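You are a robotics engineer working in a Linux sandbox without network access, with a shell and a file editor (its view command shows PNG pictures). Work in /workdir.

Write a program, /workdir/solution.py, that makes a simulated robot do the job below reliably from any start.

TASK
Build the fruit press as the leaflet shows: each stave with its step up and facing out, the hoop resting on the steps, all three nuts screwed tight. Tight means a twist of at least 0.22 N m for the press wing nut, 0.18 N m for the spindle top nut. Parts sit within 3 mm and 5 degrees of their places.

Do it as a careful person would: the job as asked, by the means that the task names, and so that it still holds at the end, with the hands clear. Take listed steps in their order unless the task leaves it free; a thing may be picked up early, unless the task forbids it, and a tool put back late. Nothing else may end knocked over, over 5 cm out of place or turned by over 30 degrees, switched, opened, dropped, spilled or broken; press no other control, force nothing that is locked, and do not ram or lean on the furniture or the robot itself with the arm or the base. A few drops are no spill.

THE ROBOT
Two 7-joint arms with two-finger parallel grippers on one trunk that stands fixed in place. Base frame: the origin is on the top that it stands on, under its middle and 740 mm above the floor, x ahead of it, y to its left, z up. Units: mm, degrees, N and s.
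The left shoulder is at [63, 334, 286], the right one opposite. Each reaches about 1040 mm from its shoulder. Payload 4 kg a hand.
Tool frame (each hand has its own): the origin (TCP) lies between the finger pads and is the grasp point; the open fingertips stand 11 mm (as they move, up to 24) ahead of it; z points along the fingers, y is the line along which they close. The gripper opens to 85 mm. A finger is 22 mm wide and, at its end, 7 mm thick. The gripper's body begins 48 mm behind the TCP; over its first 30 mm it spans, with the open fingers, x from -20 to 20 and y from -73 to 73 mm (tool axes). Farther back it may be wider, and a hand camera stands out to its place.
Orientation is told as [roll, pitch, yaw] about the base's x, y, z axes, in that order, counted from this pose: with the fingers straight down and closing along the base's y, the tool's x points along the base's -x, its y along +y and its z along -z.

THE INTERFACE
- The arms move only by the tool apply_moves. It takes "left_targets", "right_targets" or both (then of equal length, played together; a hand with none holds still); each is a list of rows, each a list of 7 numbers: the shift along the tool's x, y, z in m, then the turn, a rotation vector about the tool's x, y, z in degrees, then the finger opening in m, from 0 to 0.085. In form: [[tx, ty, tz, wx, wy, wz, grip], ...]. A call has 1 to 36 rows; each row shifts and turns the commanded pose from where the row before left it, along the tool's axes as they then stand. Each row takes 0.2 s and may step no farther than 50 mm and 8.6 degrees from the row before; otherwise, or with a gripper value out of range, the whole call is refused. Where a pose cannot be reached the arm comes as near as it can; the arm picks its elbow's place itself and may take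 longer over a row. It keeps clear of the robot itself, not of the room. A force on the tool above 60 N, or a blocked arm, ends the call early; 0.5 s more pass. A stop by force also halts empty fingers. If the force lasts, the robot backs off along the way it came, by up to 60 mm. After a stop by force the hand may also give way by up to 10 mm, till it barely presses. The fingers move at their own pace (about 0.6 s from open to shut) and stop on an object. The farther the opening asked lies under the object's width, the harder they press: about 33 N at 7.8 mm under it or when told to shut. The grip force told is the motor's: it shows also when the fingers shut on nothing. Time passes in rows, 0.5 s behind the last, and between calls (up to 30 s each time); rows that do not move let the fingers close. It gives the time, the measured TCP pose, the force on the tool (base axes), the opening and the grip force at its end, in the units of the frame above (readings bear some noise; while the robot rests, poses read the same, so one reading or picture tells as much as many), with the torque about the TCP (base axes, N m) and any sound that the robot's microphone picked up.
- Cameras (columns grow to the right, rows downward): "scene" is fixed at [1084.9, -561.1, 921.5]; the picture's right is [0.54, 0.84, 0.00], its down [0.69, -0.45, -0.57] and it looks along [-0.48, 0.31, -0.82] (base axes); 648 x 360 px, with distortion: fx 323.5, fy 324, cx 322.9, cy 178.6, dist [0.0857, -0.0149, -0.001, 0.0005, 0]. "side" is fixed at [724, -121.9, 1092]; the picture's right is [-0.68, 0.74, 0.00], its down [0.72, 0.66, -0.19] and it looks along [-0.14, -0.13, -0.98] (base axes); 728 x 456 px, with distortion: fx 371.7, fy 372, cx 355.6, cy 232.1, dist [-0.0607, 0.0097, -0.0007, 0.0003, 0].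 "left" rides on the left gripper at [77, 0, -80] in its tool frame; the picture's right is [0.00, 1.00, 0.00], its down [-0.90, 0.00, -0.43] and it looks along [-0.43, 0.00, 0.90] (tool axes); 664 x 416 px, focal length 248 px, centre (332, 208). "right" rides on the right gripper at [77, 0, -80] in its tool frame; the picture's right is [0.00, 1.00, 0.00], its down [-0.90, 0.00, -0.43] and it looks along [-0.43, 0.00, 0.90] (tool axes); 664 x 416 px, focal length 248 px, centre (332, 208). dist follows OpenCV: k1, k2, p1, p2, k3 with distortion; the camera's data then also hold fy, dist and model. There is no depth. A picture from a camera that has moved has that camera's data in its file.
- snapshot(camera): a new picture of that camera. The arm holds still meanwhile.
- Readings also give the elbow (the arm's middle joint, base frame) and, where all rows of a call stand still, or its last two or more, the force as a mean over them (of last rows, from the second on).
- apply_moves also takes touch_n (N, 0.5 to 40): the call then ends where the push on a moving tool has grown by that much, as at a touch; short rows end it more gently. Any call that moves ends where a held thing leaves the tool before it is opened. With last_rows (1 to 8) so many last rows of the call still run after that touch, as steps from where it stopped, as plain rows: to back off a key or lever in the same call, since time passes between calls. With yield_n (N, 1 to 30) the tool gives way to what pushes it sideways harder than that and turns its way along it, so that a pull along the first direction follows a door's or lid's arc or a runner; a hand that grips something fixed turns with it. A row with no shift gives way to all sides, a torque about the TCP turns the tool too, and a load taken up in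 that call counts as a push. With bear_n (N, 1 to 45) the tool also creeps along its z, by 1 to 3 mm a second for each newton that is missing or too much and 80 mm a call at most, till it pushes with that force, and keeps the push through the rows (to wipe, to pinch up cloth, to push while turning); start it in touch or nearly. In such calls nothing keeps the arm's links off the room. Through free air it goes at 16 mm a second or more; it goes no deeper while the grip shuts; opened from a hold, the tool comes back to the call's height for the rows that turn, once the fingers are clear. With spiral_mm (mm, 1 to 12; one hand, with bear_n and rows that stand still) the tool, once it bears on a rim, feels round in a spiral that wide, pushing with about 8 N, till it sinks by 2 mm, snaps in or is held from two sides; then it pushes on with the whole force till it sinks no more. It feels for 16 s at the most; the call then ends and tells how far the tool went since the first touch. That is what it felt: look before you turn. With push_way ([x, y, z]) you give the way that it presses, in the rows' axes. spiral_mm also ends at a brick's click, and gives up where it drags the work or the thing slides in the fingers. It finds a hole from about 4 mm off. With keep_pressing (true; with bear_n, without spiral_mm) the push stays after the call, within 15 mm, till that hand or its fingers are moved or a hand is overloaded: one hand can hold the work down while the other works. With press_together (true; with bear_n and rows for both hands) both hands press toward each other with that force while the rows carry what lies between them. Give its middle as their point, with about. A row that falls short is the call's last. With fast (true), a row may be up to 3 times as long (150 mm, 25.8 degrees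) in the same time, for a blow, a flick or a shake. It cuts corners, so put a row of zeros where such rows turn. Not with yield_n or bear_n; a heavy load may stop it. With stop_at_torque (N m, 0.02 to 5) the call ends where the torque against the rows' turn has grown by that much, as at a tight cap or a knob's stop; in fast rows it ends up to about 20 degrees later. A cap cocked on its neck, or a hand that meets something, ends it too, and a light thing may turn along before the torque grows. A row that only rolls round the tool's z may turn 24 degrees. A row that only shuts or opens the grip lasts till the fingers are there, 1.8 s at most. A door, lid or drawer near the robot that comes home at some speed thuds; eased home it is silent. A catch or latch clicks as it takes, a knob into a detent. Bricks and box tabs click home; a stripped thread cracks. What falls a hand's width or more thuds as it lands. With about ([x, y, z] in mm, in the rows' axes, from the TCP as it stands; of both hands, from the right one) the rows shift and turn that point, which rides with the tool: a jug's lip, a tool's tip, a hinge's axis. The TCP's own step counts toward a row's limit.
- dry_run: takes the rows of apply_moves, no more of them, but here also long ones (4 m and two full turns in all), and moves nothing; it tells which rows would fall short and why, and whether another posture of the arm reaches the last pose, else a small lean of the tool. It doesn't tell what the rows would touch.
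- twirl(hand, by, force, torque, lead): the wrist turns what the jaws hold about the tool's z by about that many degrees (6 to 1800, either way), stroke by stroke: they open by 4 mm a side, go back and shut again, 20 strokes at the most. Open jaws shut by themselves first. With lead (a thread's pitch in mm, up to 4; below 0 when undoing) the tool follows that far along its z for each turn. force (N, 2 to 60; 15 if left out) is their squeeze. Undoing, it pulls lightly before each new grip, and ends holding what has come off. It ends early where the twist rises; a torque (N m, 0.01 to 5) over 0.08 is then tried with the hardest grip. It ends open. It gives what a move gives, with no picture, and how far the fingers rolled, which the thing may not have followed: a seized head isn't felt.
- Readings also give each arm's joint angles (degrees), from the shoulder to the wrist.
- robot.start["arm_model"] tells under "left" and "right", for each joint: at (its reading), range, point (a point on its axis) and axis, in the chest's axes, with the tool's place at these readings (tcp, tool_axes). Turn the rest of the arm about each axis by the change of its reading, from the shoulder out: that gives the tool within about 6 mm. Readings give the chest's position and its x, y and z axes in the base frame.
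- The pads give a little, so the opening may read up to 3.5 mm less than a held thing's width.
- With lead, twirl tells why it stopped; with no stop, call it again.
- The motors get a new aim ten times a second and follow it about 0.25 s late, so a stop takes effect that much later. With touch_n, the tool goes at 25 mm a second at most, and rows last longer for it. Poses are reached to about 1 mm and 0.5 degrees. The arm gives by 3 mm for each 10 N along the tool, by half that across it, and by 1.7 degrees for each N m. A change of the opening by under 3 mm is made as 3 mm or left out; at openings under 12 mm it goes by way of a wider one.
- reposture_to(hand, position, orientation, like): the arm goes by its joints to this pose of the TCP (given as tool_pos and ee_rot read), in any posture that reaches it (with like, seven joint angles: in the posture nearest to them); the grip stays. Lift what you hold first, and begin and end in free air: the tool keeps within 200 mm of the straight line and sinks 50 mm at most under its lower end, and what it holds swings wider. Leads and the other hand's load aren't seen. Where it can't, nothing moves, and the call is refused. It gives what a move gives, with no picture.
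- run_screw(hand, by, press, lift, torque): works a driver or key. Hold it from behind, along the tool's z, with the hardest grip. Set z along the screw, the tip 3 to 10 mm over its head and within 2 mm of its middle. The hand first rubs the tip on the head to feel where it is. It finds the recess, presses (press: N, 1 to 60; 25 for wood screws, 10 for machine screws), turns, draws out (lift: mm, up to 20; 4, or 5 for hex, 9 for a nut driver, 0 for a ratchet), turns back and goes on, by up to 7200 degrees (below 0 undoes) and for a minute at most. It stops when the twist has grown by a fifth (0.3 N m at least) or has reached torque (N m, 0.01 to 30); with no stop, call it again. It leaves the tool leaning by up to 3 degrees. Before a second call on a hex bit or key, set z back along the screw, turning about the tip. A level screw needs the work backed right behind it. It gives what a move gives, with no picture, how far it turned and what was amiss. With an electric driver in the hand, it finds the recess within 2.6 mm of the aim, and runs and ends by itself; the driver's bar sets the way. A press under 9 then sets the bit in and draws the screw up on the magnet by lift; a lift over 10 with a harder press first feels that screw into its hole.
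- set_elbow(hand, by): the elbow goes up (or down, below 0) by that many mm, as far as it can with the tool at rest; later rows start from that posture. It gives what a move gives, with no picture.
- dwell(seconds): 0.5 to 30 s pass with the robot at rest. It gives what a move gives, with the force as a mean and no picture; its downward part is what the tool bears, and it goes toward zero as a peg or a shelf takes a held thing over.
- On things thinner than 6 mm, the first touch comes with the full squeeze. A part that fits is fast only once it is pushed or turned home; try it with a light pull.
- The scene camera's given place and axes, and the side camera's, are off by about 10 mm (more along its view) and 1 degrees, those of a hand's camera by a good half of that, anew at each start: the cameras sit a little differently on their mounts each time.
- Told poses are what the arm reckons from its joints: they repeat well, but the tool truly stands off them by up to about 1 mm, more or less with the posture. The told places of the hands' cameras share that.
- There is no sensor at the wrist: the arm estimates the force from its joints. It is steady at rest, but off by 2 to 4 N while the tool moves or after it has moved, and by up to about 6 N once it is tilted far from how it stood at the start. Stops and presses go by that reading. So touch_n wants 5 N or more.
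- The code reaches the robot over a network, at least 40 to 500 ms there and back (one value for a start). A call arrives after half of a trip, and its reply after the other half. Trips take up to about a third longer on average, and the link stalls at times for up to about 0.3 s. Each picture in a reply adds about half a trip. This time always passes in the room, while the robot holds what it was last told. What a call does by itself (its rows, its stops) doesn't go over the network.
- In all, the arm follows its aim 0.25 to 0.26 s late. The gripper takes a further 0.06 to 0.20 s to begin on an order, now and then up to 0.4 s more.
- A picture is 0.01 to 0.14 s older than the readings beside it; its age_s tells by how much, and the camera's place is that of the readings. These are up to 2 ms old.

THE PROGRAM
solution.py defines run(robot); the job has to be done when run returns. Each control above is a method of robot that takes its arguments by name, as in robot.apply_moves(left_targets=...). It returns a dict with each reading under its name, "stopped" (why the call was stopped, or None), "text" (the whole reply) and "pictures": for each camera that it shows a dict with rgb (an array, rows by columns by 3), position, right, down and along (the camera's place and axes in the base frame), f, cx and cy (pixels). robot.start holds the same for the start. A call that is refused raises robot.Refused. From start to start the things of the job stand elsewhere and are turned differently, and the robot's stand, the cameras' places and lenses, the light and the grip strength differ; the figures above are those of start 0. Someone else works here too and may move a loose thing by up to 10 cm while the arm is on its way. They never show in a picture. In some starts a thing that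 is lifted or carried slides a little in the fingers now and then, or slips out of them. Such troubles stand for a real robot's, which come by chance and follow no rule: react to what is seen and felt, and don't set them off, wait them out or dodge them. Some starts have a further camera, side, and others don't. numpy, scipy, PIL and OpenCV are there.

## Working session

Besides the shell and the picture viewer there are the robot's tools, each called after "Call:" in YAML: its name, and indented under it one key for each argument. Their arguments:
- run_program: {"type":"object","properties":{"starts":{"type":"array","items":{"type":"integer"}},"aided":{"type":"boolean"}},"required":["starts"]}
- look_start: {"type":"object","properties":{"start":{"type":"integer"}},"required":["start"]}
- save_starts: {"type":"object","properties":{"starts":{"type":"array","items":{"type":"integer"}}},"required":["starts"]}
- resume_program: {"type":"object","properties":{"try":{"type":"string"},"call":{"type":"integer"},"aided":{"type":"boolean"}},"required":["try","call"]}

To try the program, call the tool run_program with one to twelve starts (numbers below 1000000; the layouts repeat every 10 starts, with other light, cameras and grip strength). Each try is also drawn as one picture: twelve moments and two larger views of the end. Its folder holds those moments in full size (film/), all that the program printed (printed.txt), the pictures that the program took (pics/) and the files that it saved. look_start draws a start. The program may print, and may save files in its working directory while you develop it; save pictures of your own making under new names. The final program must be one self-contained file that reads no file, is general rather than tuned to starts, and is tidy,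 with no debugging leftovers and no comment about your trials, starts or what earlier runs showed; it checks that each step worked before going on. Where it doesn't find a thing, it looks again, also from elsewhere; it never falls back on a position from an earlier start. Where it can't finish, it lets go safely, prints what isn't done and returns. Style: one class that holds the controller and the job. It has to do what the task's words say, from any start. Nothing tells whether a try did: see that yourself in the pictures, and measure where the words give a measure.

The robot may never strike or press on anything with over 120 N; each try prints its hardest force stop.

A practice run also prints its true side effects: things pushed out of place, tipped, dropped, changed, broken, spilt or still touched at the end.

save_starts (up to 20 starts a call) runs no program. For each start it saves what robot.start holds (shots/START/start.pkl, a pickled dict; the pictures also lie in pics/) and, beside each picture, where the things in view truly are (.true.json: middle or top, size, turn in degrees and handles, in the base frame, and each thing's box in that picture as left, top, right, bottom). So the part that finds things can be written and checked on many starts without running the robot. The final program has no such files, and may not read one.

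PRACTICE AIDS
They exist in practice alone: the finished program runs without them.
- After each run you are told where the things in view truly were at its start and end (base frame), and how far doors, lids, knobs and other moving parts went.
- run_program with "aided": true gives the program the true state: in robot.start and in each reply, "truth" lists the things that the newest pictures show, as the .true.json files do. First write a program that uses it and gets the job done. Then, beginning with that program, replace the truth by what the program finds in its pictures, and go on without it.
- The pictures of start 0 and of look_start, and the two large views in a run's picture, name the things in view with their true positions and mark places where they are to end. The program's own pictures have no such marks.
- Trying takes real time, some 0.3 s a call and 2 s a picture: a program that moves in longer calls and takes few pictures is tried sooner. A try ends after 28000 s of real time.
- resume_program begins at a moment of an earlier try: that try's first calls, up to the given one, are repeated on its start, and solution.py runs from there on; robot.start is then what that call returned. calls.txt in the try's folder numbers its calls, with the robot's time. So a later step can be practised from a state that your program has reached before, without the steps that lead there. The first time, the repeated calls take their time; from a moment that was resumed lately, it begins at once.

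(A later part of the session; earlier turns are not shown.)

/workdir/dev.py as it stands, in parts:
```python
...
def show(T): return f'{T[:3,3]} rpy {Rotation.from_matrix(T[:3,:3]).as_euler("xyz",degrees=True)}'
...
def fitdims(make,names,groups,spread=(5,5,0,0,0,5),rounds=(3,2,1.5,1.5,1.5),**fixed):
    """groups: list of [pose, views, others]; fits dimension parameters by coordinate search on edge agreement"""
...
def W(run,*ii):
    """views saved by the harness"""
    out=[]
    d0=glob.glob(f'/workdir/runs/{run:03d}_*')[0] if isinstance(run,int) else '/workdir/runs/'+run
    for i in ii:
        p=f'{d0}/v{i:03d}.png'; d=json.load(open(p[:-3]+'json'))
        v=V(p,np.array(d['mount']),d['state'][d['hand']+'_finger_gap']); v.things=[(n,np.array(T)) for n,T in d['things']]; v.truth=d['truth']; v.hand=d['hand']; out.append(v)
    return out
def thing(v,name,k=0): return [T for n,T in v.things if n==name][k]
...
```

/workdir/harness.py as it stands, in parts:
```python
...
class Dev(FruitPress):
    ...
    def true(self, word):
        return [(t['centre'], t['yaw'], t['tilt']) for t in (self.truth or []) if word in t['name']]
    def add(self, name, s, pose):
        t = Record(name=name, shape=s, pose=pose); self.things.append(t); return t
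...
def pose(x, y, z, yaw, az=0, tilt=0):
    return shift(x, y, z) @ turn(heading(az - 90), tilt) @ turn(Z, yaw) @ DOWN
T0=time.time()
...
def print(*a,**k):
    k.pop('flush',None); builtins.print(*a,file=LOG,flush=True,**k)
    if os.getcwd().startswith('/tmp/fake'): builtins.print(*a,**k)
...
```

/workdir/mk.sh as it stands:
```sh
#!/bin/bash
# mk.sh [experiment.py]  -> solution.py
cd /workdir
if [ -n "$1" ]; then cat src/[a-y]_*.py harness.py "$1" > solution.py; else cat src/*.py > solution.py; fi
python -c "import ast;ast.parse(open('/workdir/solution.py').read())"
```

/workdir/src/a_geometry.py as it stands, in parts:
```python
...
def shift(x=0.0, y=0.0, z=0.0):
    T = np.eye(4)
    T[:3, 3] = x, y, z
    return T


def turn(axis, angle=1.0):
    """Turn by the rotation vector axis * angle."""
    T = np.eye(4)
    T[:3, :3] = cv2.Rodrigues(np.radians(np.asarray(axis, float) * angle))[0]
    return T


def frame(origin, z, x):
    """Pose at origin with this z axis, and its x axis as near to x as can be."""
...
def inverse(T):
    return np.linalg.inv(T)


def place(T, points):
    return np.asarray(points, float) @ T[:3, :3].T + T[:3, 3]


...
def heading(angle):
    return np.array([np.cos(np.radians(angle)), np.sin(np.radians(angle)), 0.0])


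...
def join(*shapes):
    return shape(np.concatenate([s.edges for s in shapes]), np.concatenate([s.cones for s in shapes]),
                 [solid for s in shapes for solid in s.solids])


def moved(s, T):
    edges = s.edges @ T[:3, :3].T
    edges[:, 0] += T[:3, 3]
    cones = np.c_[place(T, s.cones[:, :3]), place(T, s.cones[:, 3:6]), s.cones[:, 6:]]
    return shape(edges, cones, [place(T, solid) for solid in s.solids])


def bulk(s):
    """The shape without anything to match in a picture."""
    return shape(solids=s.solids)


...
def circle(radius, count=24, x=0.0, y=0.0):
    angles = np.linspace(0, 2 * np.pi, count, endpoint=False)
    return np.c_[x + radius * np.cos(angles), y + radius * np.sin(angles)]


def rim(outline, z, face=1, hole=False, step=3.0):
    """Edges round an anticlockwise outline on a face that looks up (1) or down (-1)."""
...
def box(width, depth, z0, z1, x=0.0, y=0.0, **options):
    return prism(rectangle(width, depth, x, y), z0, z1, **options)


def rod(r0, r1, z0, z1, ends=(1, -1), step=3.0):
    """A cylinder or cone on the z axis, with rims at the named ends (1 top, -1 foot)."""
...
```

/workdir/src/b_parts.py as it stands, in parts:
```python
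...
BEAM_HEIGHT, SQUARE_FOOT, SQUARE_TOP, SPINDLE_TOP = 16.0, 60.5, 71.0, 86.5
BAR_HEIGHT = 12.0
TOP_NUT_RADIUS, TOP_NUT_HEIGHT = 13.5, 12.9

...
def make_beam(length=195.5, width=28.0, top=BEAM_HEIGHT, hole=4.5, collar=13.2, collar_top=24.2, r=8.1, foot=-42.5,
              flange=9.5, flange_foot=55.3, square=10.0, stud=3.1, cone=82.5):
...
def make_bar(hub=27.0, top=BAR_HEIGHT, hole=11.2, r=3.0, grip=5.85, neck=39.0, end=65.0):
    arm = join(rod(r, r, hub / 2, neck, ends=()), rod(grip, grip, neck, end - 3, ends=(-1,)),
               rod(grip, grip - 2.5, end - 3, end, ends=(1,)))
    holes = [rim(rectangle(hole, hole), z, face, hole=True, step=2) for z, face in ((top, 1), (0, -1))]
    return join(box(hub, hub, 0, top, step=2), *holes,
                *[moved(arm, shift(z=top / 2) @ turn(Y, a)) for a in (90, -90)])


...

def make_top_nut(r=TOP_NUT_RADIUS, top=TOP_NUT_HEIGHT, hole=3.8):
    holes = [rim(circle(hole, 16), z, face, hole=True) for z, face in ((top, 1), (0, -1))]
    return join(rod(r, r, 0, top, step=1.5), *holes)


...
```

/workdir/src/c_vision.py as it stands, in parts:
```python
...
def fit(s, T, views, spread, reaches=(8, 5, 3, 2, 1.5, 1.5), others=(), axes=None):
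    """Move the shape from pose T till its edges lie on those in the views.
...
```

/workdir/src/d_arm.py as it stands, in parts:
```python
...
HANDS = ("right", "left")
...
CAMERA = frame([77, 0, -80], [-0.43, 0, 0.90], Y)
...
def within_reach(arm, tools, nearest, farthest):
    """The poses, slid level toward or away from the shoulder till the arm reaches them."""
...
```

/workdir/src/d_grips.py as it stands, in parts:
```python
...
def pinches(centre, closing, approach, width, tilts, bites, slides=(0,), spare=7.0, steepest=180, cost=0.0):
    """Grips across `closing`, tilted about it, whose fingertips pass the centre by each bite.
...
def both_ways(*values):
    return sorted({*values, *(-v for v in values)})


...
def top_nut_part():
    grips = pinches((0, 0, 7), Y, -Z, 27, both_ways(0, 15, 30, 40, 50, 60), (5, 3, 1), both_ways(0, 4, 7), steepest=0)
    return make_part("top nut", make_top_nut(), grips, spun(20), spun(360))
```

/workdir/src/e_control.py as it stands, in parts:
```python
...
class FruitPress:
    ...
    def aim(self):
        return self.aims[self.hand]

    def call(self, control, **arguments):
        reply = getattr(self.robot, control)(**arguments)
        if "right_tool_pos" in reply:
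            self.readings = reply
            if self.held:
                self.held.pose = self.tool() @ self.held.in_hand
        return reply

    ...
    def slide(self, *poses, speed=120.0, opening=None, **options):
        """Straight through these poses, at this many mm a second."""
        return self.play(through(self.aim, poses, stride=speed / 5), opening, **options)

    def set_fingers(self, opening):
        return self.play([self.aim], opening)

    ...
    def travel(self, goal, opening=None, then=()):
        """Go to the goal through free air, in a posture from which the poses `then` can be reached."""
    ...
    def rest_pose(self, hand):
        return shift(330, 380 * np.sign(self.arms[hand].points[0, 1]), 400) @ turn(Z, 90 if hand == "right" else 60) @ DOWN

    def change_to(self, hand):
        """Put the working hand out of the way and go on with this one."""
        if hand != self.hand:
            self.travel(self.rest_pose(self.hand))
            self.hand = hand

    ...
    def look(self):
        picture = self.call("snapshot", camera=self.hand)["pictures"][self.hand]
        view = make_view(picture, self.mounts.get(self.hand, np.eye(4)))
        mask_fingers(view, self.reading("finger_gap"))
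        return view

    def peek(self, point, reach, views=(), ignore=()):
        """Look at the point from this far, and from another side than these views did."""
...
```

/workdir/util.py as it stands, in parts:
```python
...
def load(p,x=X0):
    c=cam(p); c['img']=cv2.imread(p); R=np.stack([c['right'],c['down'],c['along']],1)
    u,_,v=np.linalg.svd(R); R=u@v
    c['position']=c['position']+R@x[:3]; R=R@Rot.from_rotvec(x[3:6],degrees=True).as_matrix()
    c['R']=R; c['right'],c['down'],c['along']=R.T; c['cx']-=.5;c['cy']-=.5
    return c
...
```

View /workdir/v/a.png

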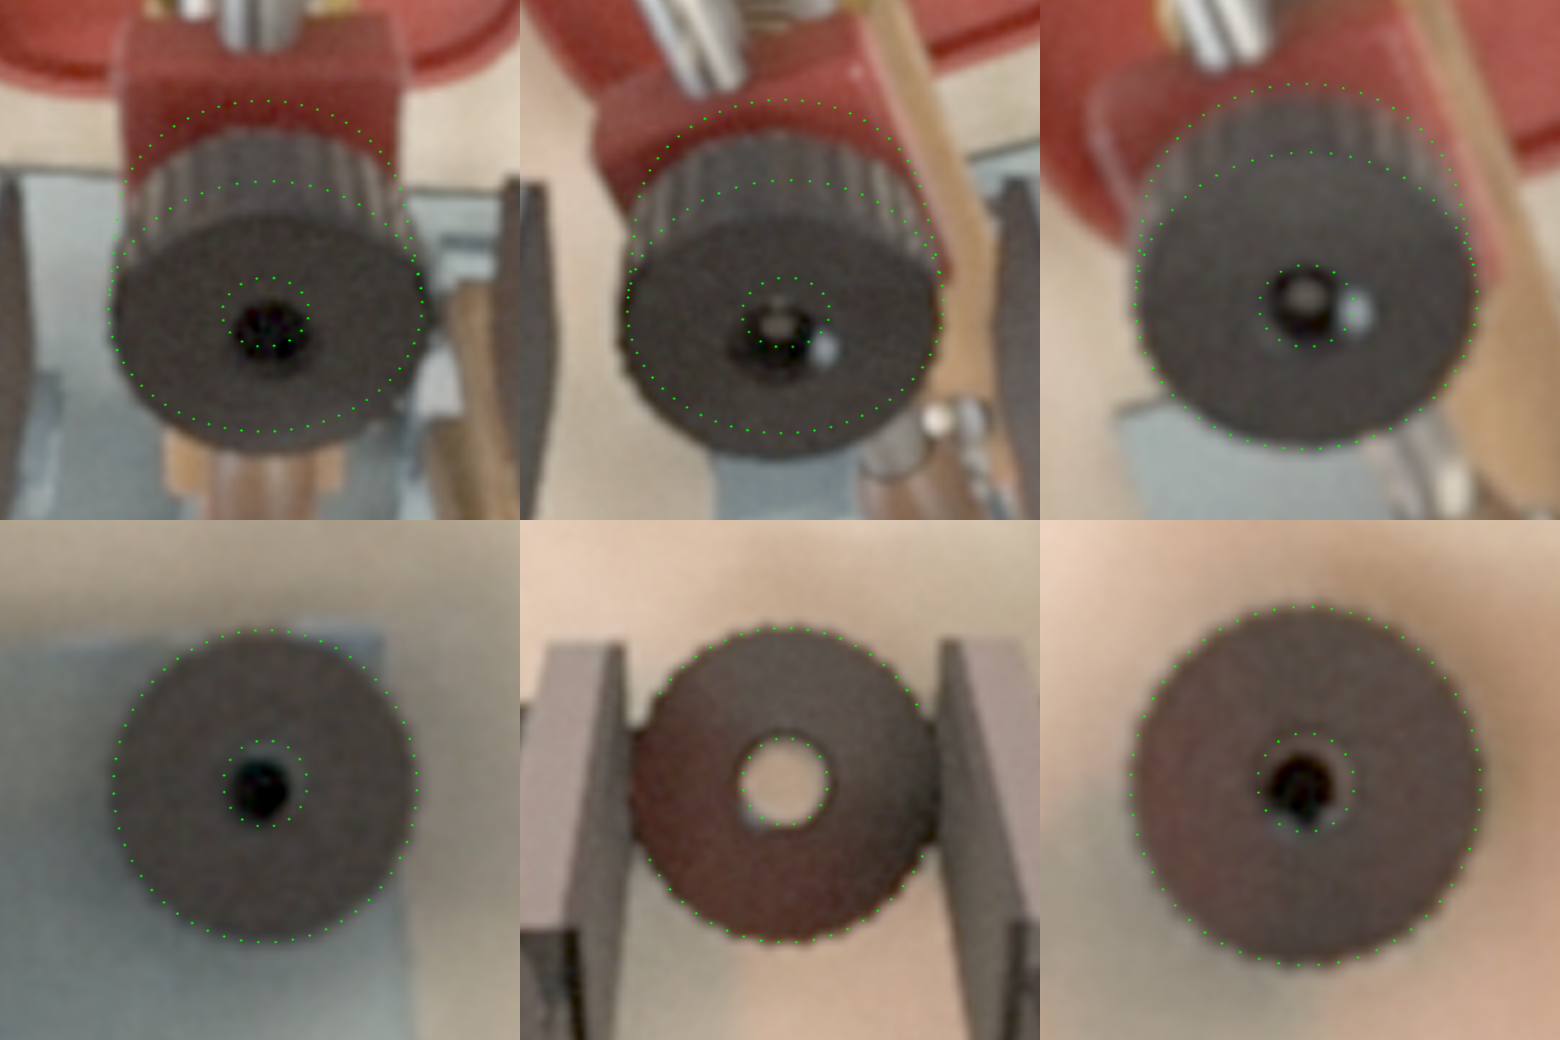

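```bash
cd /workdir
cat ba.py; cat util.py; cat fake.py; python - <<'E'
import pickle,numpy as np
for s in range(20):
    d=pickle.load(open(f'/workdir/shots/{s}/start.pkl','rb'))
    P=d['pictures']
    print(s,d['left_tool_pos'],d['left_ee_rot'],d['right_tool_pos'],d['right_ee_rot'],list(P),np.round(P['scene']['position']),P['right']['f'],P['left']['f'],P['right']['rgb'].shape, np.round(d['arm_model']['right']['point'][0]),d['chest position'])
E
```

```text
from util import *
from scipy.spatial.transform import Rotation as Rot
from scipy.optimize import least_squares
import sys,glob
def load(p):
    c=cam(p); c['img']=cv2.imread(p); c['R']=np.stack([c['right'],c['down'],c['along']],1); 
    u,_,v=np.linalg.svd(c['R']); c['R']=u@v
    return c
def corr(c,x):
    return c['position']+c['R']@x[:3], c['R']@Rot.from_rotvec(x[3:6],degrees=True).as_matrix()
def calib(cs,fitf=False):
    sift=cv2.SIFT_create(3000,contrastThreshold=0.01)
    G=np.stack([cv2.cvtColor(c['img'],cv2.COLOR_BGR2GRAY) for c in cs])
    m=(np.percentile(G,75,axis=0)<60)|(G.std(0)<18)
    m[:240]=False
    mask=(~cv2.dilate(m.astype('u1'),np.ones((13,13))).astype(bool)).astype('u1')*255
    F=[sift.detectAndCompute(cv2.resize(g,None,fx=1,fy=1),mask) for g in G]
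    bf=cv2.BFMatcher(); M=[]
    for i in range(len(cs)):
        for j in range(i):
            for a,b in bf.knnMatch(F[i][1],F[j][1],k=2):
                if a.distance<0.7*b.distance: M.append((i,j,*F[i][0][a.queryIdx].pt,*F[j][0][a.trainIdx].pt))
    M=np.array(M); I=M[:,0].astype(int);J=M[:,1].astype(int)
    def res(x,k=slice(None)):
        PR=[corr(c,x) for c in cs]; P=np.array([a for a,b in PR]);R=np.array([b for a,b in PR])
        f=cs[0]['f']+(x[6] if fitf else 0); o=(0.25-0.5) # sift offset; pixel centres
        def d(ii,uv):
            v=np.c_[(uv[:,0]-o*0-332+0.25)/f,(uv[:,1]-208+0.25)/f,np.ones(len(uv))]; v=np.einsum('nij,nj->ni',R[ii],v); return v/np.linalg.norm(v,axis=1)[:,None]
        a=d(I[k],M[k,2:4]);b=d(J[k],M[k,4:6]);t=P[J[k]]-P[I[k]]; t/=np.linalg.norm(t,axis=1)[:,None]
        na=np.cross(t,a);nb=np.cross(t,b)
        return f*np.sum(na*b,1)/np.sqrt(np.sum(na**2,1)+np.sum(nb**2,1))
    x=np.zeros(7)
    for th,sc in [(15,3),(5,1),(2,.5),(1.5,.4)]:
        k=np.abs(res(x))<th
        r=least_squares(lambda x:np.r_[res(x,k),x*.02],x,loss='cauchy',f_scale=sc); x=r.x
        print(len(M),k.sum(),np.round(x,2).tolist(),np.median(np.abs(res(x,k))))
    return x
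if __name__=='__main__':
    cs=[load(f'runs/003_start0/r{i}.png') for i in range(3,25)]+[load(p) for p in sorted(glob.glob('runs/002_start0/leaf*.png'))]
    calib(cs); calib(cs,True); calib(cs[::2]); calib(cs[1::2])
import cv2, numpy as np, json, pickle
def up(path,out,box=None,k=3):
    im=cv2.imread(path)
    if box: im=im[box[1]:box[3],box[0]:box[2]]
    cv2.imwrite(out,cv2.resize(im,None,fx=k,fy=k,interpolation=cv2.INTER_CUBIC))
def sheet(paths,out,cols=2,k=1.0):
    ims=[cv2.imread(p) if isinstance(p,str) else p for p in paths]
    h=max(i.shape[0] for i in ims); w=max(i.shape[1] for i in ims)
    rows=(len(ims)+cols-1)//cols
    S=np.zeros((rows*h,cols*w,3),np.uint8)
    for n,i in enumerate(ims):
        S[n//cols*h:n//cols*h+i.shape[0],n%cols*w:n%cols*w+i.shape[1]]=i
    cv2.imwrite(out,cv2.resize(S,None,fx=k,fy=k,interpolation=cv2.INTER_CUBIC if k>=1 else cv2.INTER_AREA))
def cam(path):
    return {k:(np.array(v) if isinstance(v,list) else v) for k,v in json.load(open(path.replace('.png','.json'))).items()}
def ray(c,u,v):
    x=(u-c['cx'])/c['f']; y=(v-c['cy'])/c.get('fy',c['f'])
    if 'dist' in c:
        x,y=cv2.undistortPoints(np.array([[[x,y]]],float),np.eye(3),np.array(c['dist'],float))[0,0]
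    d=x*c['right']+y*c['down']+c['along']
    return c['position'],d/np.linalg.norm(d)
def onz(c,u,v,z):
    o,d=ray(c,u,v); return o+d*(z-o[2])/d[2]
def tri(rays):
    A=np.zeros((3,3));b=np.zeros(3)
    for o,d in rays:
        M=np.eye(3)-np.outer(d,d);A+=M;b+=M@o
    return np.linalg.solve(A,b)
np.set_printoptions(precision=1,suppress=True,linewidth=160)
from scipy.spatial.transform import Rotation as Rot
X0=np.array([-2.9,3.15,-3.25,0.04,0.6,0.55])
def load(p,x=X0):
    c=cam(p); c['img']=cv2.imread(p); R=np.stack([c['right'],c['down'],c['along']],1)
    u,_,v=np.linalg.svd(R); R=u@v
    c['position']=c['position']+R@x[:3]; R=R@Rot.from_rotvec(x[3:6],degrees=True).as_matrix()
    c['R']=R; c['right'],c['down'],c['along']=R.T; c['cx']-=.5;c['cy']-=.5
    return c
def proj(c,X):
    Y=(np.asarray(X,float)-c['position'])@c['R']
    return np.stack([Y[...,0]/Y[...,2]*c['f']+c['cx'],Y[...,1]/Y[...,2]*c['f']+c['cy']],-1)
def ortho(c,o,ex,ey,xr,yr,k=5,grid=10,gain=1.4):
    u,v=np.meshgrid(np.arange(xr[0]*k,xr[1]*k+1)/k,np.arange(yr[1]*k,yr[0]*k-1,-1)/k)
    uv=proj(c,np.array(o,float)+u[...,None]*np.array(ex,float)+v[...,None]*np.array(ey,float)).astype('f4')
    im=cv2.remap(c['img'],uv[...,0],uv[...,1],cv2.INTER_CUBIC); im=np.clip(im*gain,0,255).astype('u1')
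    if grid:
        for x in range(-1000,1500,grid):
            for y in range(-1000,1500,grid):
                if xr[0]<=x<=xr[1] and yr[0]<=y<=yr[1]:
                    cv2.circle(im,(int((x-xr[0])*k),int((yr[1]-y)*k)),1,(0,255,0) if x and y else (255,0,255),-1)
        for x in range(-1000,1500,grid*2):
            if xr[0]<=x<=xr[1]: cv2.putText(im,str(x),(int((x-xr[0])*k)-8,10),0,.35,(255,255,0),1)
            if yr[0]<=x<=yr[1]: cv2.putText(im,str(x),(0,int((yr[1]-x)*k)+4),0,.35,(255,255,0),1)
    return im
def ex(a): return np.array([np.cos(np.radians(a)),np.sin(np.radians(a)),0])
EZ=np.array([0,0,1.])
"""kinematics-only stand-in for the robot, to catch mistakes before a try"""
import sys, pickle, os, numpy as np
os.makedirs('/tmp/fake',exist_ok=True); os.chdir('/tmp/fake')
sys.path.insert(0,'/workdir'); import solution as S
from scipy.spatial.transform import Rotation
class Fake:
    Refused=ValueError; width=20
    def __init__(s,n):
        s.start=pickle.load(open(f'/workdir/shots/{n}/start.pkl','rb')); s.r=dict(s.start)
        s.arm={h:S.make_arm(s.start,h) for h in S.HANDS}; s.q={h:np.array(s.start[h+'_joint angles']) for h in S.HANDS}
        s.T={h:S.arm_chain(s.arm[h],s.q[h][None])[0][0] for h in S.HANDS}; s.t=0
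    def reply(s,text=''):
        r=dict(s.r); r['text']=text; r['clock']=round(s.t,1); r['stopped']=None
        for h in S.HANDS:
            T=S.arm_chain(s.arm[h],s.q[h][None])[0][0]; r[h+'_tool_pos']=T[:3,3].tolist(); r[h+'_joint angles']=s.q[h].tolist()
            r[h+'_ee_rot']=Rotation.from_matrix((T@S.DOWN)[:3,:3]).as_euler('xyz',degrees=True).tolist()
        return r
    def apply_moves(s,**k):
        for h in S.HANDS:
            rows=k.get(h+'_targets',[]); assert len(rows)<=36
            for r in rows:
                assert np.linalg.norm(r[:3])<=.05 and (np.linalg.norm(r[3:6])<=8.6 or (abs(r[5])<=24 and np.abs(r[:5]).max()<1e-6)) and 0<=r[6]<=.085,r
                s.T[h]=s.T[h]@S.shift(*np.array(r[:3])*1000)@S.turn(r[3:6]); s.q[h]=S.follow(s.arm[h],s.q[h][None],s.T[h][None],3)[0]; s.r[h+'_finger_gap']=max(r[6]*1000,s.width if r[6]*1000<s.width-3 else 0); s.r[h+'_finger_force']=33 if r[6]*1000<s.width-3 else 0; s.t+=.2
                if S.leeway(s.arm[h],s.q[h][None])[0]<0: print('   !! leeway',s.q[h])
        s.t+=.7; return s.reply()
    def set_elbow(s,hand,by): s.q[hand]=S.elbow_up(s.arm[hand],s.T[hand][None])[0]; return s.reply()
    def reposture_to(s,hand,position,orientation,like):
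        s.T[hand]=S.shift(*position)@S.turn(S.Z,orientation[2])@S.turn(S.Y,orientation[1])@S.turn(S.X,orientation[0])@S.DOWN; s.q[hand]=S.follow(s.arm[hand],np.array([like]),s.T[hand][None],6)[0]; return s.reply()
    def jump(s,aims):
        for h,T in aims.items(): s.T[h]=T; s.q[h]=S.elbow_up(s.arm[h],T[None])[0]
    def snapshot(s,camera):
        P=dict(s.start['pictures'][camera])
        if camera in S.HANDS:
            C=s.T[camera]@S.CAMERA; P.update(position=C[:3,3],right=C[:3,0],down=C[:3,1],along=C[:3,2],rgb=P['rgb']*0)
        return {'pictures':{camera:P},'text':'','stopped':None}
    def __getattr__(s,n): return lambda **k:s.reply()
if __name__=='__main__': S.run(Fake(int(sys.argv[1]) if len(sys.argv)>1 else 0))
0 [460.0, -4.4, 372.2] [0.0, 0.0, 0.0] [464.9, -600.6, 299.6] [0.0, 0.1, 0.0] ['scene', 'right', 'left', 'side'] [1085. -561.  922.] 247.6 247.6 (416, 664, 3) [  60. -330. -128.] [0.1, -0.0, 285.8]
1 [459.6, -3.5, 368.7] [0.0, 0.0, 0.0] [392.7, -437.4, 325.7] [0.0, 0.0, 0.0] ['scene', 'right', 'left', 'side'] [ 1314. -1092.   869.] 247.6 247.6 (416, 664, 3) [  60. -330. -128.] [-0.1, -0.0, 285.9]
2 [453.9, -73.6, 371.8] [0.0, 0.0, 0.0] [452.5, -600.7, 269.0] [-0.1, 0.0, 0.1] ['scene', 'right', 'left', 'side'] [1074. -735.  874.] 247.6 247.6 (416, 664, 3) [  60. -330. -128.] [0.1, -0.1, 285.7]
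3 [459.0, -26.7, 371.7] [0.0, 0.0, 0.0] [390.5, -435.9, 303.1] [0.0, 0.0, 0.0] ['scene', 'right', 'left', 'side'] [1224. -529.  841.] 247.6 247.6 (416, 664, 3) [  60. -330. -128.] [0.0, -0.1, 285.7]
4 [538.1, -76.6, 293.8] [0.0, 0.0, 0.0] [472.5, -526.3, 347.6] [0.0, 0.0, -0.1] ['scene', 'right', 'left', 'side'] [1116. -584.  913.] 247.6 247.6 (416, 664, 3) [  60. -330. -128.] [-0.1, 0.1, 285.8]
5 [457.8, -41.9, 371.2] [0.0, 0.0, 0.0] [384.1, -495.6, 315.5] [0.0, 0.0, 0.0] ['scene', 'right', 'left', 'side'] [1236. -556.  775.] 247.6 247.6 (416, 664, 3) [  60. -330. -128.] [0.1, 0.1, 285.9]
6 [486.4, 242.6, 309.0] [0.0, 0.0, 0.0] [363.9, -95.9, 351.6] [0.0, -0.1, 0.1] ['scene', 'right', 'left', 'side'] [1045.  190.  928.] 247.6 247.6 (416, 664, 3) [  60. -330. -128.] [-0.0, 0.2, 285.9]
7 [458.4, -35.7, 371.5] [0.0, 0.0, 0.0] [376.6, -500.5, 338.0] [0.0, 0.0, 0.0] ['scene', 'right', 'left', 'side'] [1276. -678.  703.] 247.6 247.6 (416, 664, 3) [  60. -330. -128.] [-0.1, -0.0, 285.8]
8 [543.0, 24.5, 288.2] [0.0, 0.0, 0.0] [383.1, -496.5, 369.6] [0.0, 0.0, 0.0] ['scene', 'right', 'left', 'side'] [1150. -511.  880.] 247.6 247.6 (416, 664, 3) [  60. -330. -128.] [0.0, 0.1, 285.7]
9 [424.3, 178.9, 293.7] [-0.1, -0.1, 0.1] [421.8, -184.0, 361.7] [0.0, 0.0, 0.0] ['scene', 'right', 'left', 'side'] [1413.   72. 1059.] 247.6 247.6 (416, 664, 3) [  60. -330. -128.] [0.0, -0.1, 285.8]
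10 [456.7, -53.3, 371.5] [0.0, 0.0, 0.0] [377.4, -529.9, 368.9] [-0.1, 0.0, 0.0] ['scene', 'right', 'left', 'side'] [1427. -928.  900.] 247.6 247.6 (416, 664, 3) [  60. -330. -128.] [0.0, 0.1, 285.9]
11 [450.7, -91.3, 275.6] [-0.1, 0.0, 0.0] [354.3, -517.0, 349.0] [0.0, 0.0, 0.0] ['scene', 'right', 'left', 'side'] [1319. -448.  739.] 247.6 247.6 (416, 664, 3) [  60. -330. -128.] [0.1, 0.1, 285.9]
12 [453.9, -72.7, 371.9] [0.0, 0.0, 0.0] [416.4, -479.9, 364.3] [0.0, 0.0, 0.0] ['scene', 'right', 'left', 'side'] [1526. -629.  970.] 247.6 247.6 (416, 664, 3) [  60. -330. -128.] [0.1, 0.1, 285.9]
13 [456.1, -59.5, 371.8] [0.0, 0.0, 0.0] [399.9, -464.8, 348.3] [-0.1, 0.1, -0.1] ['scene', 'right', 'left', 'side'] [1148. -445.  942.] 247.6 247.6 (416, 664, 3) [  60. -330. -128.] [0.0, 0.0, 285.8]
14 [459.7, 5.0, 371.8] [0.0, 0.0, 0.0] [430.7, -515.9, 314.7] [0.0, 0.0, 0.1] ['scene', 'right', 'left', 'side'] [1251. -609.  728.] 247.6 247.6 (416, 664, 3) [  60. -330. -128.] [0.0, 0.1, 285.9]
15 [458.8, -34.1, 371.8] [0.0, 0.0, 0.0] [396.8, -523.1, 336.7] [0.0, 0.1, 0.1] ['scene', 'right', 'left', 'side'] [1081. -468.  944.] 247.6 247.6 (416, 664, 3) [  60. -330. -128.] [-0.2, 0.1, 285.8]
16 [376.3, 265.0, 314.2] [0.0, -0.1, 0.1] [437.7, -138.9, 273.0] [-0.1, 0.1, 0.0] ['scene', 'right', 'left', 'side'] [1032.  341.  892.] 247.6 247.6 (416, 664, 3) [  60. -330. -128.] [-0.0, 0.0, 285.9]
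17 [457.7, -46.3, 371.7] [0.0, 0.0, 0.0] [444.6, -596.2, 281.8] [0.0, 0.0, 0.0] ['scene', 'right', 'left', 'side'] [1054. -681.  906.] 247.6 247.6 (416, 664, 3) [  60. -330. -128.] [0.1, 0.0, 285.7]
18 [459.0, 27.1, 371.7] [0.0, 0.0, 0.0] [375.1, -502.2, 333.8] [0.0, 0.0, 0.0] ['scene', 'right', 'left', 'side'] [1185. -673.  767.] 247.6 247.6 (416, 664, 3) [  60. -330. -128.] [-0.1, 0.0, 285.9]
19 [352.6, 130.9, 371.4] [0.0, -0.1, -0.2] [435.0, -149.7, 318.4] [0.0, -0.1, 0.0] ['scene', 'right', 'left', 'side'] [1148.  130.  826.] 247.6 247.6 (416, 664, 3) [  60. -330. -128.] [0.0, -0.2, 285.6]
```

```bash
cd /workdir && python - <<'E'
from dev import *
def mk(r=13.5,top=16.9,low=4.0,hole=3.8):
    return join(rod(r,r,low,top,step=1.5),rim(circle(hole,16),top,hole=True))
v=W(16,7,8); T=shift(437.9,44.7,0)
g=[[T,v,[]]]
for vv in W(18,7,8):
    top=join(make_beam(),moved(make_bar(),shift(z=SQUARE_FOOT)))
    r=fit(top,thing(vv,'beam'),[vv],(2,2,0,0,0,1),(5,3,2,1.5),[(mk(),thing(vv,'beam')@shift(z=72.5))]); print(show(r.pose),r.share)
    T=r.pose@shift(z=72.5)
    for z in np.arange(-1.5,1.6,.5):
        rr=fit(mk(),T@shift(z=z),[vv],(.01,.01,0,0,0,0),(1.5,)); print(z,round(rr.share,2),end='; ')
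    rr=fit(mk(),T,[vv],(2,2,2,0,0,0)); print(show(inverse(T)@rr.pose),rr.share)
fitdims(mk,['r','top','low','hole'],g,(3,3,0,0,0,0))
E
```

```text
[ 556.93 -175.07  170.  ] rpy [0.   0.   5.53] 0.3943223045018497
-1.5 0.21; -1.0 0.24; -0.5 0.28; 0.0 0.32; 0.5 0.23; 1.0 0.21; 1.5 0.24; [ 0.09  0.41 -0.1 ] rpy [0. 0. 0.] 0.3971789417812081
[ 556.5 -175.3  170. ] rpy [0.   0.   5.45] 0.44680661936237115
-1.5 0.41; -1.0 0.44; -0.5 0.4; 0.0 0.33; 0.5 0.29; 1.0 0.28; 1.5 0.28; [ 0.    0.33 -1.21] rpy [0. 0. 0.] 0.5088428307045944
{'r': 13.35, 'top': 16.8, 'low': 5.5, 'hole': 3.8} score 0.612
   [438.01  44.6    0.  ] rpy [0. 0. 0.]
```

```bash
cd /workdir && python - <<'E'
import json,glob
for s in (0,6):
    seen={}
    for f in sorted(glob.glob(f'shots/{s}/pics/*.true.json')):
        d=json.load(open(f)); d=d if isinstance(d,list) else d.get('things',d)
        for t in d: seen[(t['name'],tuple(t['centre']))]=t
    for t in seen.values():
        if 'stave' not in t['name']: print({k:v for k,v in t.items() if k!='box'})
    print([ (t['centre'],t['yaw']) for t in seen.values() if 'stave' in t['name']])
E
python - <<'E'
s=open('/workdir/src/b_parts.py').read()
s=s.replace("TOP_NUT_RADIUS, TOP_NUT_HEIGHT = 13.5, 12.9","TOP_NUT_RADIUS, TOP_NUT_HEIGHT = 13.4, 16.6")
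s=s.replace('''def make_top_nut(r=TOP_NUT_RADIUS, top=TOP_NUT_HEIGHT, hole=3.8):
    holes = [rim(circle(hole, 16), z, face, hole=True) for z, face in ((top, 1), (0, -1))]
    return join(rod(r, r, 0, top, step=1.5), *holes)''','''def make_top_nut(r=TOP_NUT_RADIUS, top=TOP_NUT_HEIGHT, hole=3.8, collar=8.0, low=4.4):
    holes = [rim(circle(hole, 16), z, face, hole=True) for z, face in ((top, 1), (0, -1))]
    return join(rod(r, r, low, top, step=1.5), rod(collar, collar, 0, low, ends=(-1,), step=1.5), *holes)''')
open('/workdir/src/b_parts.py','w').write(s)
s=open('/workdir/src/d_grips.py').read()
s=s.replace("pinches((0, 0, 7), Y, -Z, 27, both_ways(0, 15, 30, 40, 50, 60), (5, 3, 1)","pinches((0, 0, 10.5), Y, -Z, 27, both_ways(0, 15, 30, 40, 50, 60), (7, 4.5, 2)")
open('/workdir/src/d_grips.py','w').write(s)
E
```

```text
{'name': 'fruit press base', 'centre': [559.0, -186.0, 102.0], 'size': [223.0, 186.0, 203.0], 'yaw': 5.0, 'tilt': 0, 'foot_top_z': [0.0, 203.0]}
{'name': 'slotted foot ring', 'centre': [828.0, -163.0, 17.0], 'size': [191.0, 122.0, 17.0], 'yaw': 3.0, 'tilt': 0, 'foot_top_z': [8.0, 25.0]}
{'name': 'press basket hoop', 'centre': [776.0, -316.0, 21.0], 'size': [112.0, 112.0, 26.0], 'yaw': 3.0, 'tilt': 0, 'foot_top_z': [8.0, 34.0]}
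{'name': 'pressing plunger', 'centre': [931.0, -268.0, 54.0], 'size': [79.0, 79.0, 92.0], 'yaw': 3.0, 'tilt': 0, 'foot_top_z': [8.0, 100.0]}
{'name': 'press beam with spindle', 'centre': [265.0, -118.0, 75.0], 'size': [196.0, 28.0, 129.0], 'yaw': 0.0, 'tilt': 0, 'foot_top_z': [11.0, 140.0]}
{'name': 'press turning bar', 'centre': [265.0, -335.0, 24.0], 'size': [130.0, 28.0, 12.0], 'yaw': 0.0, 'tilt': 0, 'foot_top_z': [18.0, 30.0]}
[([161.0, -260.0, 59.0], 0.0), ([213.0, -260.0, 59.0], 0.0), ([265.0, -260.0, 59.0], 0.0), ([317.0, -260.0, 59.0], 0.0), ([369.0, -260.0, 59.0], 0.0), ([161.0, -190.0, 59.0], 0.0), ([213.0, -190.0, 59.0], 0.0), ([265.0, -190.0, 59.0], 0.0), ([317.0, -190.0, 59.0], 0.0), ([369.0, -190.0, 59.0], 0.0)]
{'name': 'fruit press base', 'centre': [376.0, 124.0, 102.0], 'size': [223.0, 186.0, 203.0], 'yaw': 42.0, 'tilt': 0, 'foot_top_z': [0.0, 203.0]}
{'name': 'slotted foot ring', 'centre': [564.0, 338.0, 17.0], 'size': [191.0, 122.0, 17.0], 'yaw': 41.0, 'tilt': 0, 'foot_top_z': [8.0, 25.0]}
{'name': 'press basket hoop', 'centre': [616.0, 158.0, 21.0], 'size': [112.0, 112.0, 26.0], 'yaw': -136.0, 'tilt': 0, 'foot_top_z': [8.0, 34.0]}
{'name': 'pressing plunger', 'centre': [788.0, 326.0, 52.0], 'size': [79.0, 79.0, 92.0], 'yaw': 126.0, 'tilt': 10, 'foot_top_z': [-1.0, 105.0]}
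{'name': 'press beam with spindle', 'centre': [109.0, -35.0, 75.0], 'size': [196.0, 28.0, 129.0], 'yaw': 41.0, 'tilt': 0, 'foot_top_z': [11.0, 140.0]}
{'name': 'press turning bar', 'centre': [384.0, -151.0, 14.0], 'size': [130.0, 28.0, 12.0], 'yaw': 42.0, 'tilt': 90, 'foot_top_z': [0.0, 28.0]}
[([126.0, -210.0, 59.0], 41.0), ([165.0, -175.0, 59.0], 41.0), ([204.0, -141.0, 59.0], 41.0), ([242.0, -106.0, 59.0], 41.0), ([281.0, -72.0, 59.0], 41.0), ([79.0, -157.0, 59.0], 41.0), ([118.0, -123.0, 59.0], 41.0), ([157.0, -89.0, 59.0], 41.0), ([196.0, -54.0, 59.0], 41.0), ([235.0, -20.0, 59.0], 41.0)]
```

```bash
cd /workdir && cat > exp/s1.py <<'E'
def overview_poses(arm):
    side = -np.sign(arm.points[1, 1])
    poses = []
    for azimuth, radius, roll, slant in ((-5, 430, 80, 0), (25, 560, 0, 20), (55, 470, 80, 0), (55, 480, -70, 0), (20, 400, 0, -15), (-5, 450, -70, 0)):
        out = heading(side * azimuth)
        eye = arm.points[1] * (1, 1, 0) + radius * out + 490 * Z
        camera = frame(eye, -Z + np.tan(np.radians(slant)) * out, heading(side * (azimuth + roll) - 90))
        poses.append(camera @ inverse(CAMERA))
    return within_reach(arm, np.array(poses), 300, 700)
def run(robot):
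    d=Dev(robot); d.truth=robot.start.get('truth'); truth={}
    def learn():
        for t in d.truth or []: truth[(t['name'],round(t['centre'][0]/20),round(t['centre'][1]/20))]=t
    if type(robot).__name__=='Fake':
        import glob; d.truth=sum([(lambda j:j if isinstance(j,list) else j['things'])(json.load(open(f))) for f in glob.glob(f'/workdir/shots/{sys.argv[1]}/pics/*.true.json')],[])
    learn()
    roof=d.add('unseen',bulk(box(1400,2400,0,290,x=850)),np.eye(4))
    for h in HANDS:
        d.hand=h; d.slide(within_reach(d.arms[h],(shift(z=400-d.aim[2,3])@d.aim)[None],300,700)[0],speed=240)
    d.travel(d.rest_pose('left')); d.hand='right'
    def high():
        for i,T in enumerate(overview_poses(d.arms[d.hand])):
            try: d.travel(T)
            except RuntimeError as e: print('SKIP',i,e); continue
            d.look(); learn()
            if i==4: d.set_fingers(12); d.look(); d.set_fingers(85)
    high()
    get=lambda w:[t for t in truth.values() if w in t['name']]
    at=lambda t:shift(*t['centre'][:2])@turn(Z,t['yaw'])
    B=at(get('base')[0])@shift(0,10.5); R=at(get('beam')[0])@shift(0,-107)
    d.things=[t for t in d.things if t is not roof]
    d.add('base',bulk(box(230,200,0,205)),B); d.add('rack',bulk(box(280,290,0,142)),R); d.add('far',bulk(box(420,330,0,110)),R@shift(590,-20))
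    d.add('leaflet',bulk(box(520,260,0,275)),R@shift(546,270))
    def mid(points):
        for p,n,reach in points:
            vs=[]
            for k in range(n):
                try: vs.append(d.peek(p,reach,vs,d.things[1:]))
                except RuntimeError as e: print('SKIP',e)
    far=np.mean([t['centre'] for t in get('hoop')+get('plunger')+get('ring')],axis=0)*(1,1,0)
    B_layout=B[1,3]>0
    mid([(place(R,(0,-40,10)),3,300),(place(B,(0,-40,30)),2,330)]+([] if B_layout else [(far,2,300)]))
    d.things.append(roof); d.slide(within_reach(d.arms['right'],(shift(z=max(0,400-d.aim[2,3]))@d.aim)[None],300,700)[0],speed=240)
    d.change_to('left'); d.call('snapshot',camera='scene')
    if B_layout or int(robot.start['left_tool_pos'][0]*10)%3==0:
        high(); d.things=[t for t in d.things if t is not roof]
        mid([(place(B,(0,-40,30)),2,330)]+([(far,2,300)] if B_layout else []))
    print('TRUTH',json.dumps(list(truth.values()))); json.dump(list(truth.values()),open('truth.json','w')); print('real',time.time()-T0)
E
./mk.sh exp/s1.py && for s in 0 1 2 4 6 8 9 11 16 19; do timeout 300 python fake.py $s > /tmp/f$s.txt 2>&1; echo $s $(grep -c snap /tmp/f$s.txt) $(grep -c repos /tmp/f$s.txt) $(grep -E "SKIP|leeway|Error" /tmp/f$s.txt | cut -c1-100) $(tail -1 /tmp/f$s.txt | cut -c1-100); done; sed -e 's/err.*J/J/' -e 's/  */ /g' /tmp/f0.txt | grep -v snap| cut -c1-200 | head -40
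```

```text
0 15 0 real 1.2667078971862793
1 24 2 real 3.0578932762145996
2 24 1 real 2.527597665786743
4 15 0 real 1.3634355068206787
6 24 1 real 2.606107234954834
8 24 1 real 2.0671420097351074
9 24 0 real 2.289102792739868
11 15 0 real 1.321152925491333
16 24 1 real 2.256721019744873
19 24 0 real 1.8638527393341064
#1 t1.3 apply r [3] at [ 465.1 -600.6 399.9] [ 0. 0.1 -0. ] J [ -18 26 29 59 -12 99 -137]
#2 t2.2 apply l [1] at [460.4 -4.1 400.7] [-0. -0.1 0.1] J [ 39 30 -2 48 1 101 140]
#3 t5.1 apply l [11] at [329.8 380.1 400.2] [-0.1 -0. 60.1] J [ 13 -7 21 95 2 91 127]
#4 t12.4 apply r [33] at [ 479.7 -406.6 384.6] [ 0. 25.6 -105. ] J [-45 19 -25 77 -18 89 97]
#6 t14.9 apply r [9] at [571. -97.4 379.2] [ -0. 45.6 -155. ] J [ -1 8 -28 103 9 25 -7]
#8 t19.0 apply r [17] at [354.9 25. 384.8] [ 0. 25.5 -45. ] J [ 2 31 -58 70 1 88 80]
#10 t23.7 apply r [20] at [302.2 67. 384.7] [ -0. 25.6 165. ] J [ 62 20 -20 75 32 89 -97]
#12 t26.0 apply r [8] at [ 379. -219.4 397.3] [ -0. 10.6 -160. ] J [21 -5 2 95 0 79 1]
#14 t26.9 apply r [1] at [ 379. -219.4 397.3] [ -0. 10.6 -160. ] J [21 -5 2 95 0 79 1]
#16 t27.8 apply r [1] at [ 379. -219.4 397.3] [ -0. 10.6 -160. ] J [21 -5 2 95 0 79 1]
#17 t31.1 apply r [13] at [ 499.7 -340.8 384.7] [ -0. 25.5 105. ] J [ 23 15 10 80 23 85 -91]
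#19 t33.4 apply r [8] at [ 317.5 -225.9 203.4] [ 18.6 7.1 126.2] J [ 31 17 -1 111 9 70 -91]
#21 t35.9 apply r [9] at [ 249.4 -292.5 211.5] [-0. -2.5 60. ] J [ 21 -11 11 135 0 54 -130]
#23 t40.6 apply r [20] at [ 226.6 -212.7 203.4] [ 18.7 7.1 -143.8] J [ 58 -5 -7 137 24 54 -45]
#25 t42.7 apply r [7] at [ 489. -199.4 251.2] [ 4.4 26.5 -178.6] J [ 38 9 13 115 22 36 -41]
#27 t45.4 apply r [10] at [ 542.6 -316.2 239.6] [-14.9 -13.4 114.2] J [ 4 24 20 94 -31 64 -38]
#29 t47.5 apply r [7] at [ 792. -250.1 197.2] [ -8.5 19.4 147.1] J [ 17 51 22 53 -14 58 -32]
#31 t50.0 apply r [9] at [ 768.6 -207.4 184.7] [ 23.2 18.1 -142.5] J [23 46 14 69 7 42 14]
#33 t51.7 apply r [5] at [ 764.4 -208.7 400.3] [ 23.2 18.1 -142.5] J [20 41 13 37 5 77 21]
#34 t55.6 apply r [16] at [ 330.3 -379.9 399.9] [-0. -0. 90.] J [ 23 -7 29 95 3 91 -84]
TRUTH [{"name": "fruit press base", "centre": [559.0, -186.0, 102.0], "size": [223.0, 186.0, 203.0], "yaw": 5.0, "tilt": 0, "foot_top_z": [0.0, 203.0], "box": [169, 134, 292, 265]}, {"name": "slotted 
real 1.2667078971862793
```

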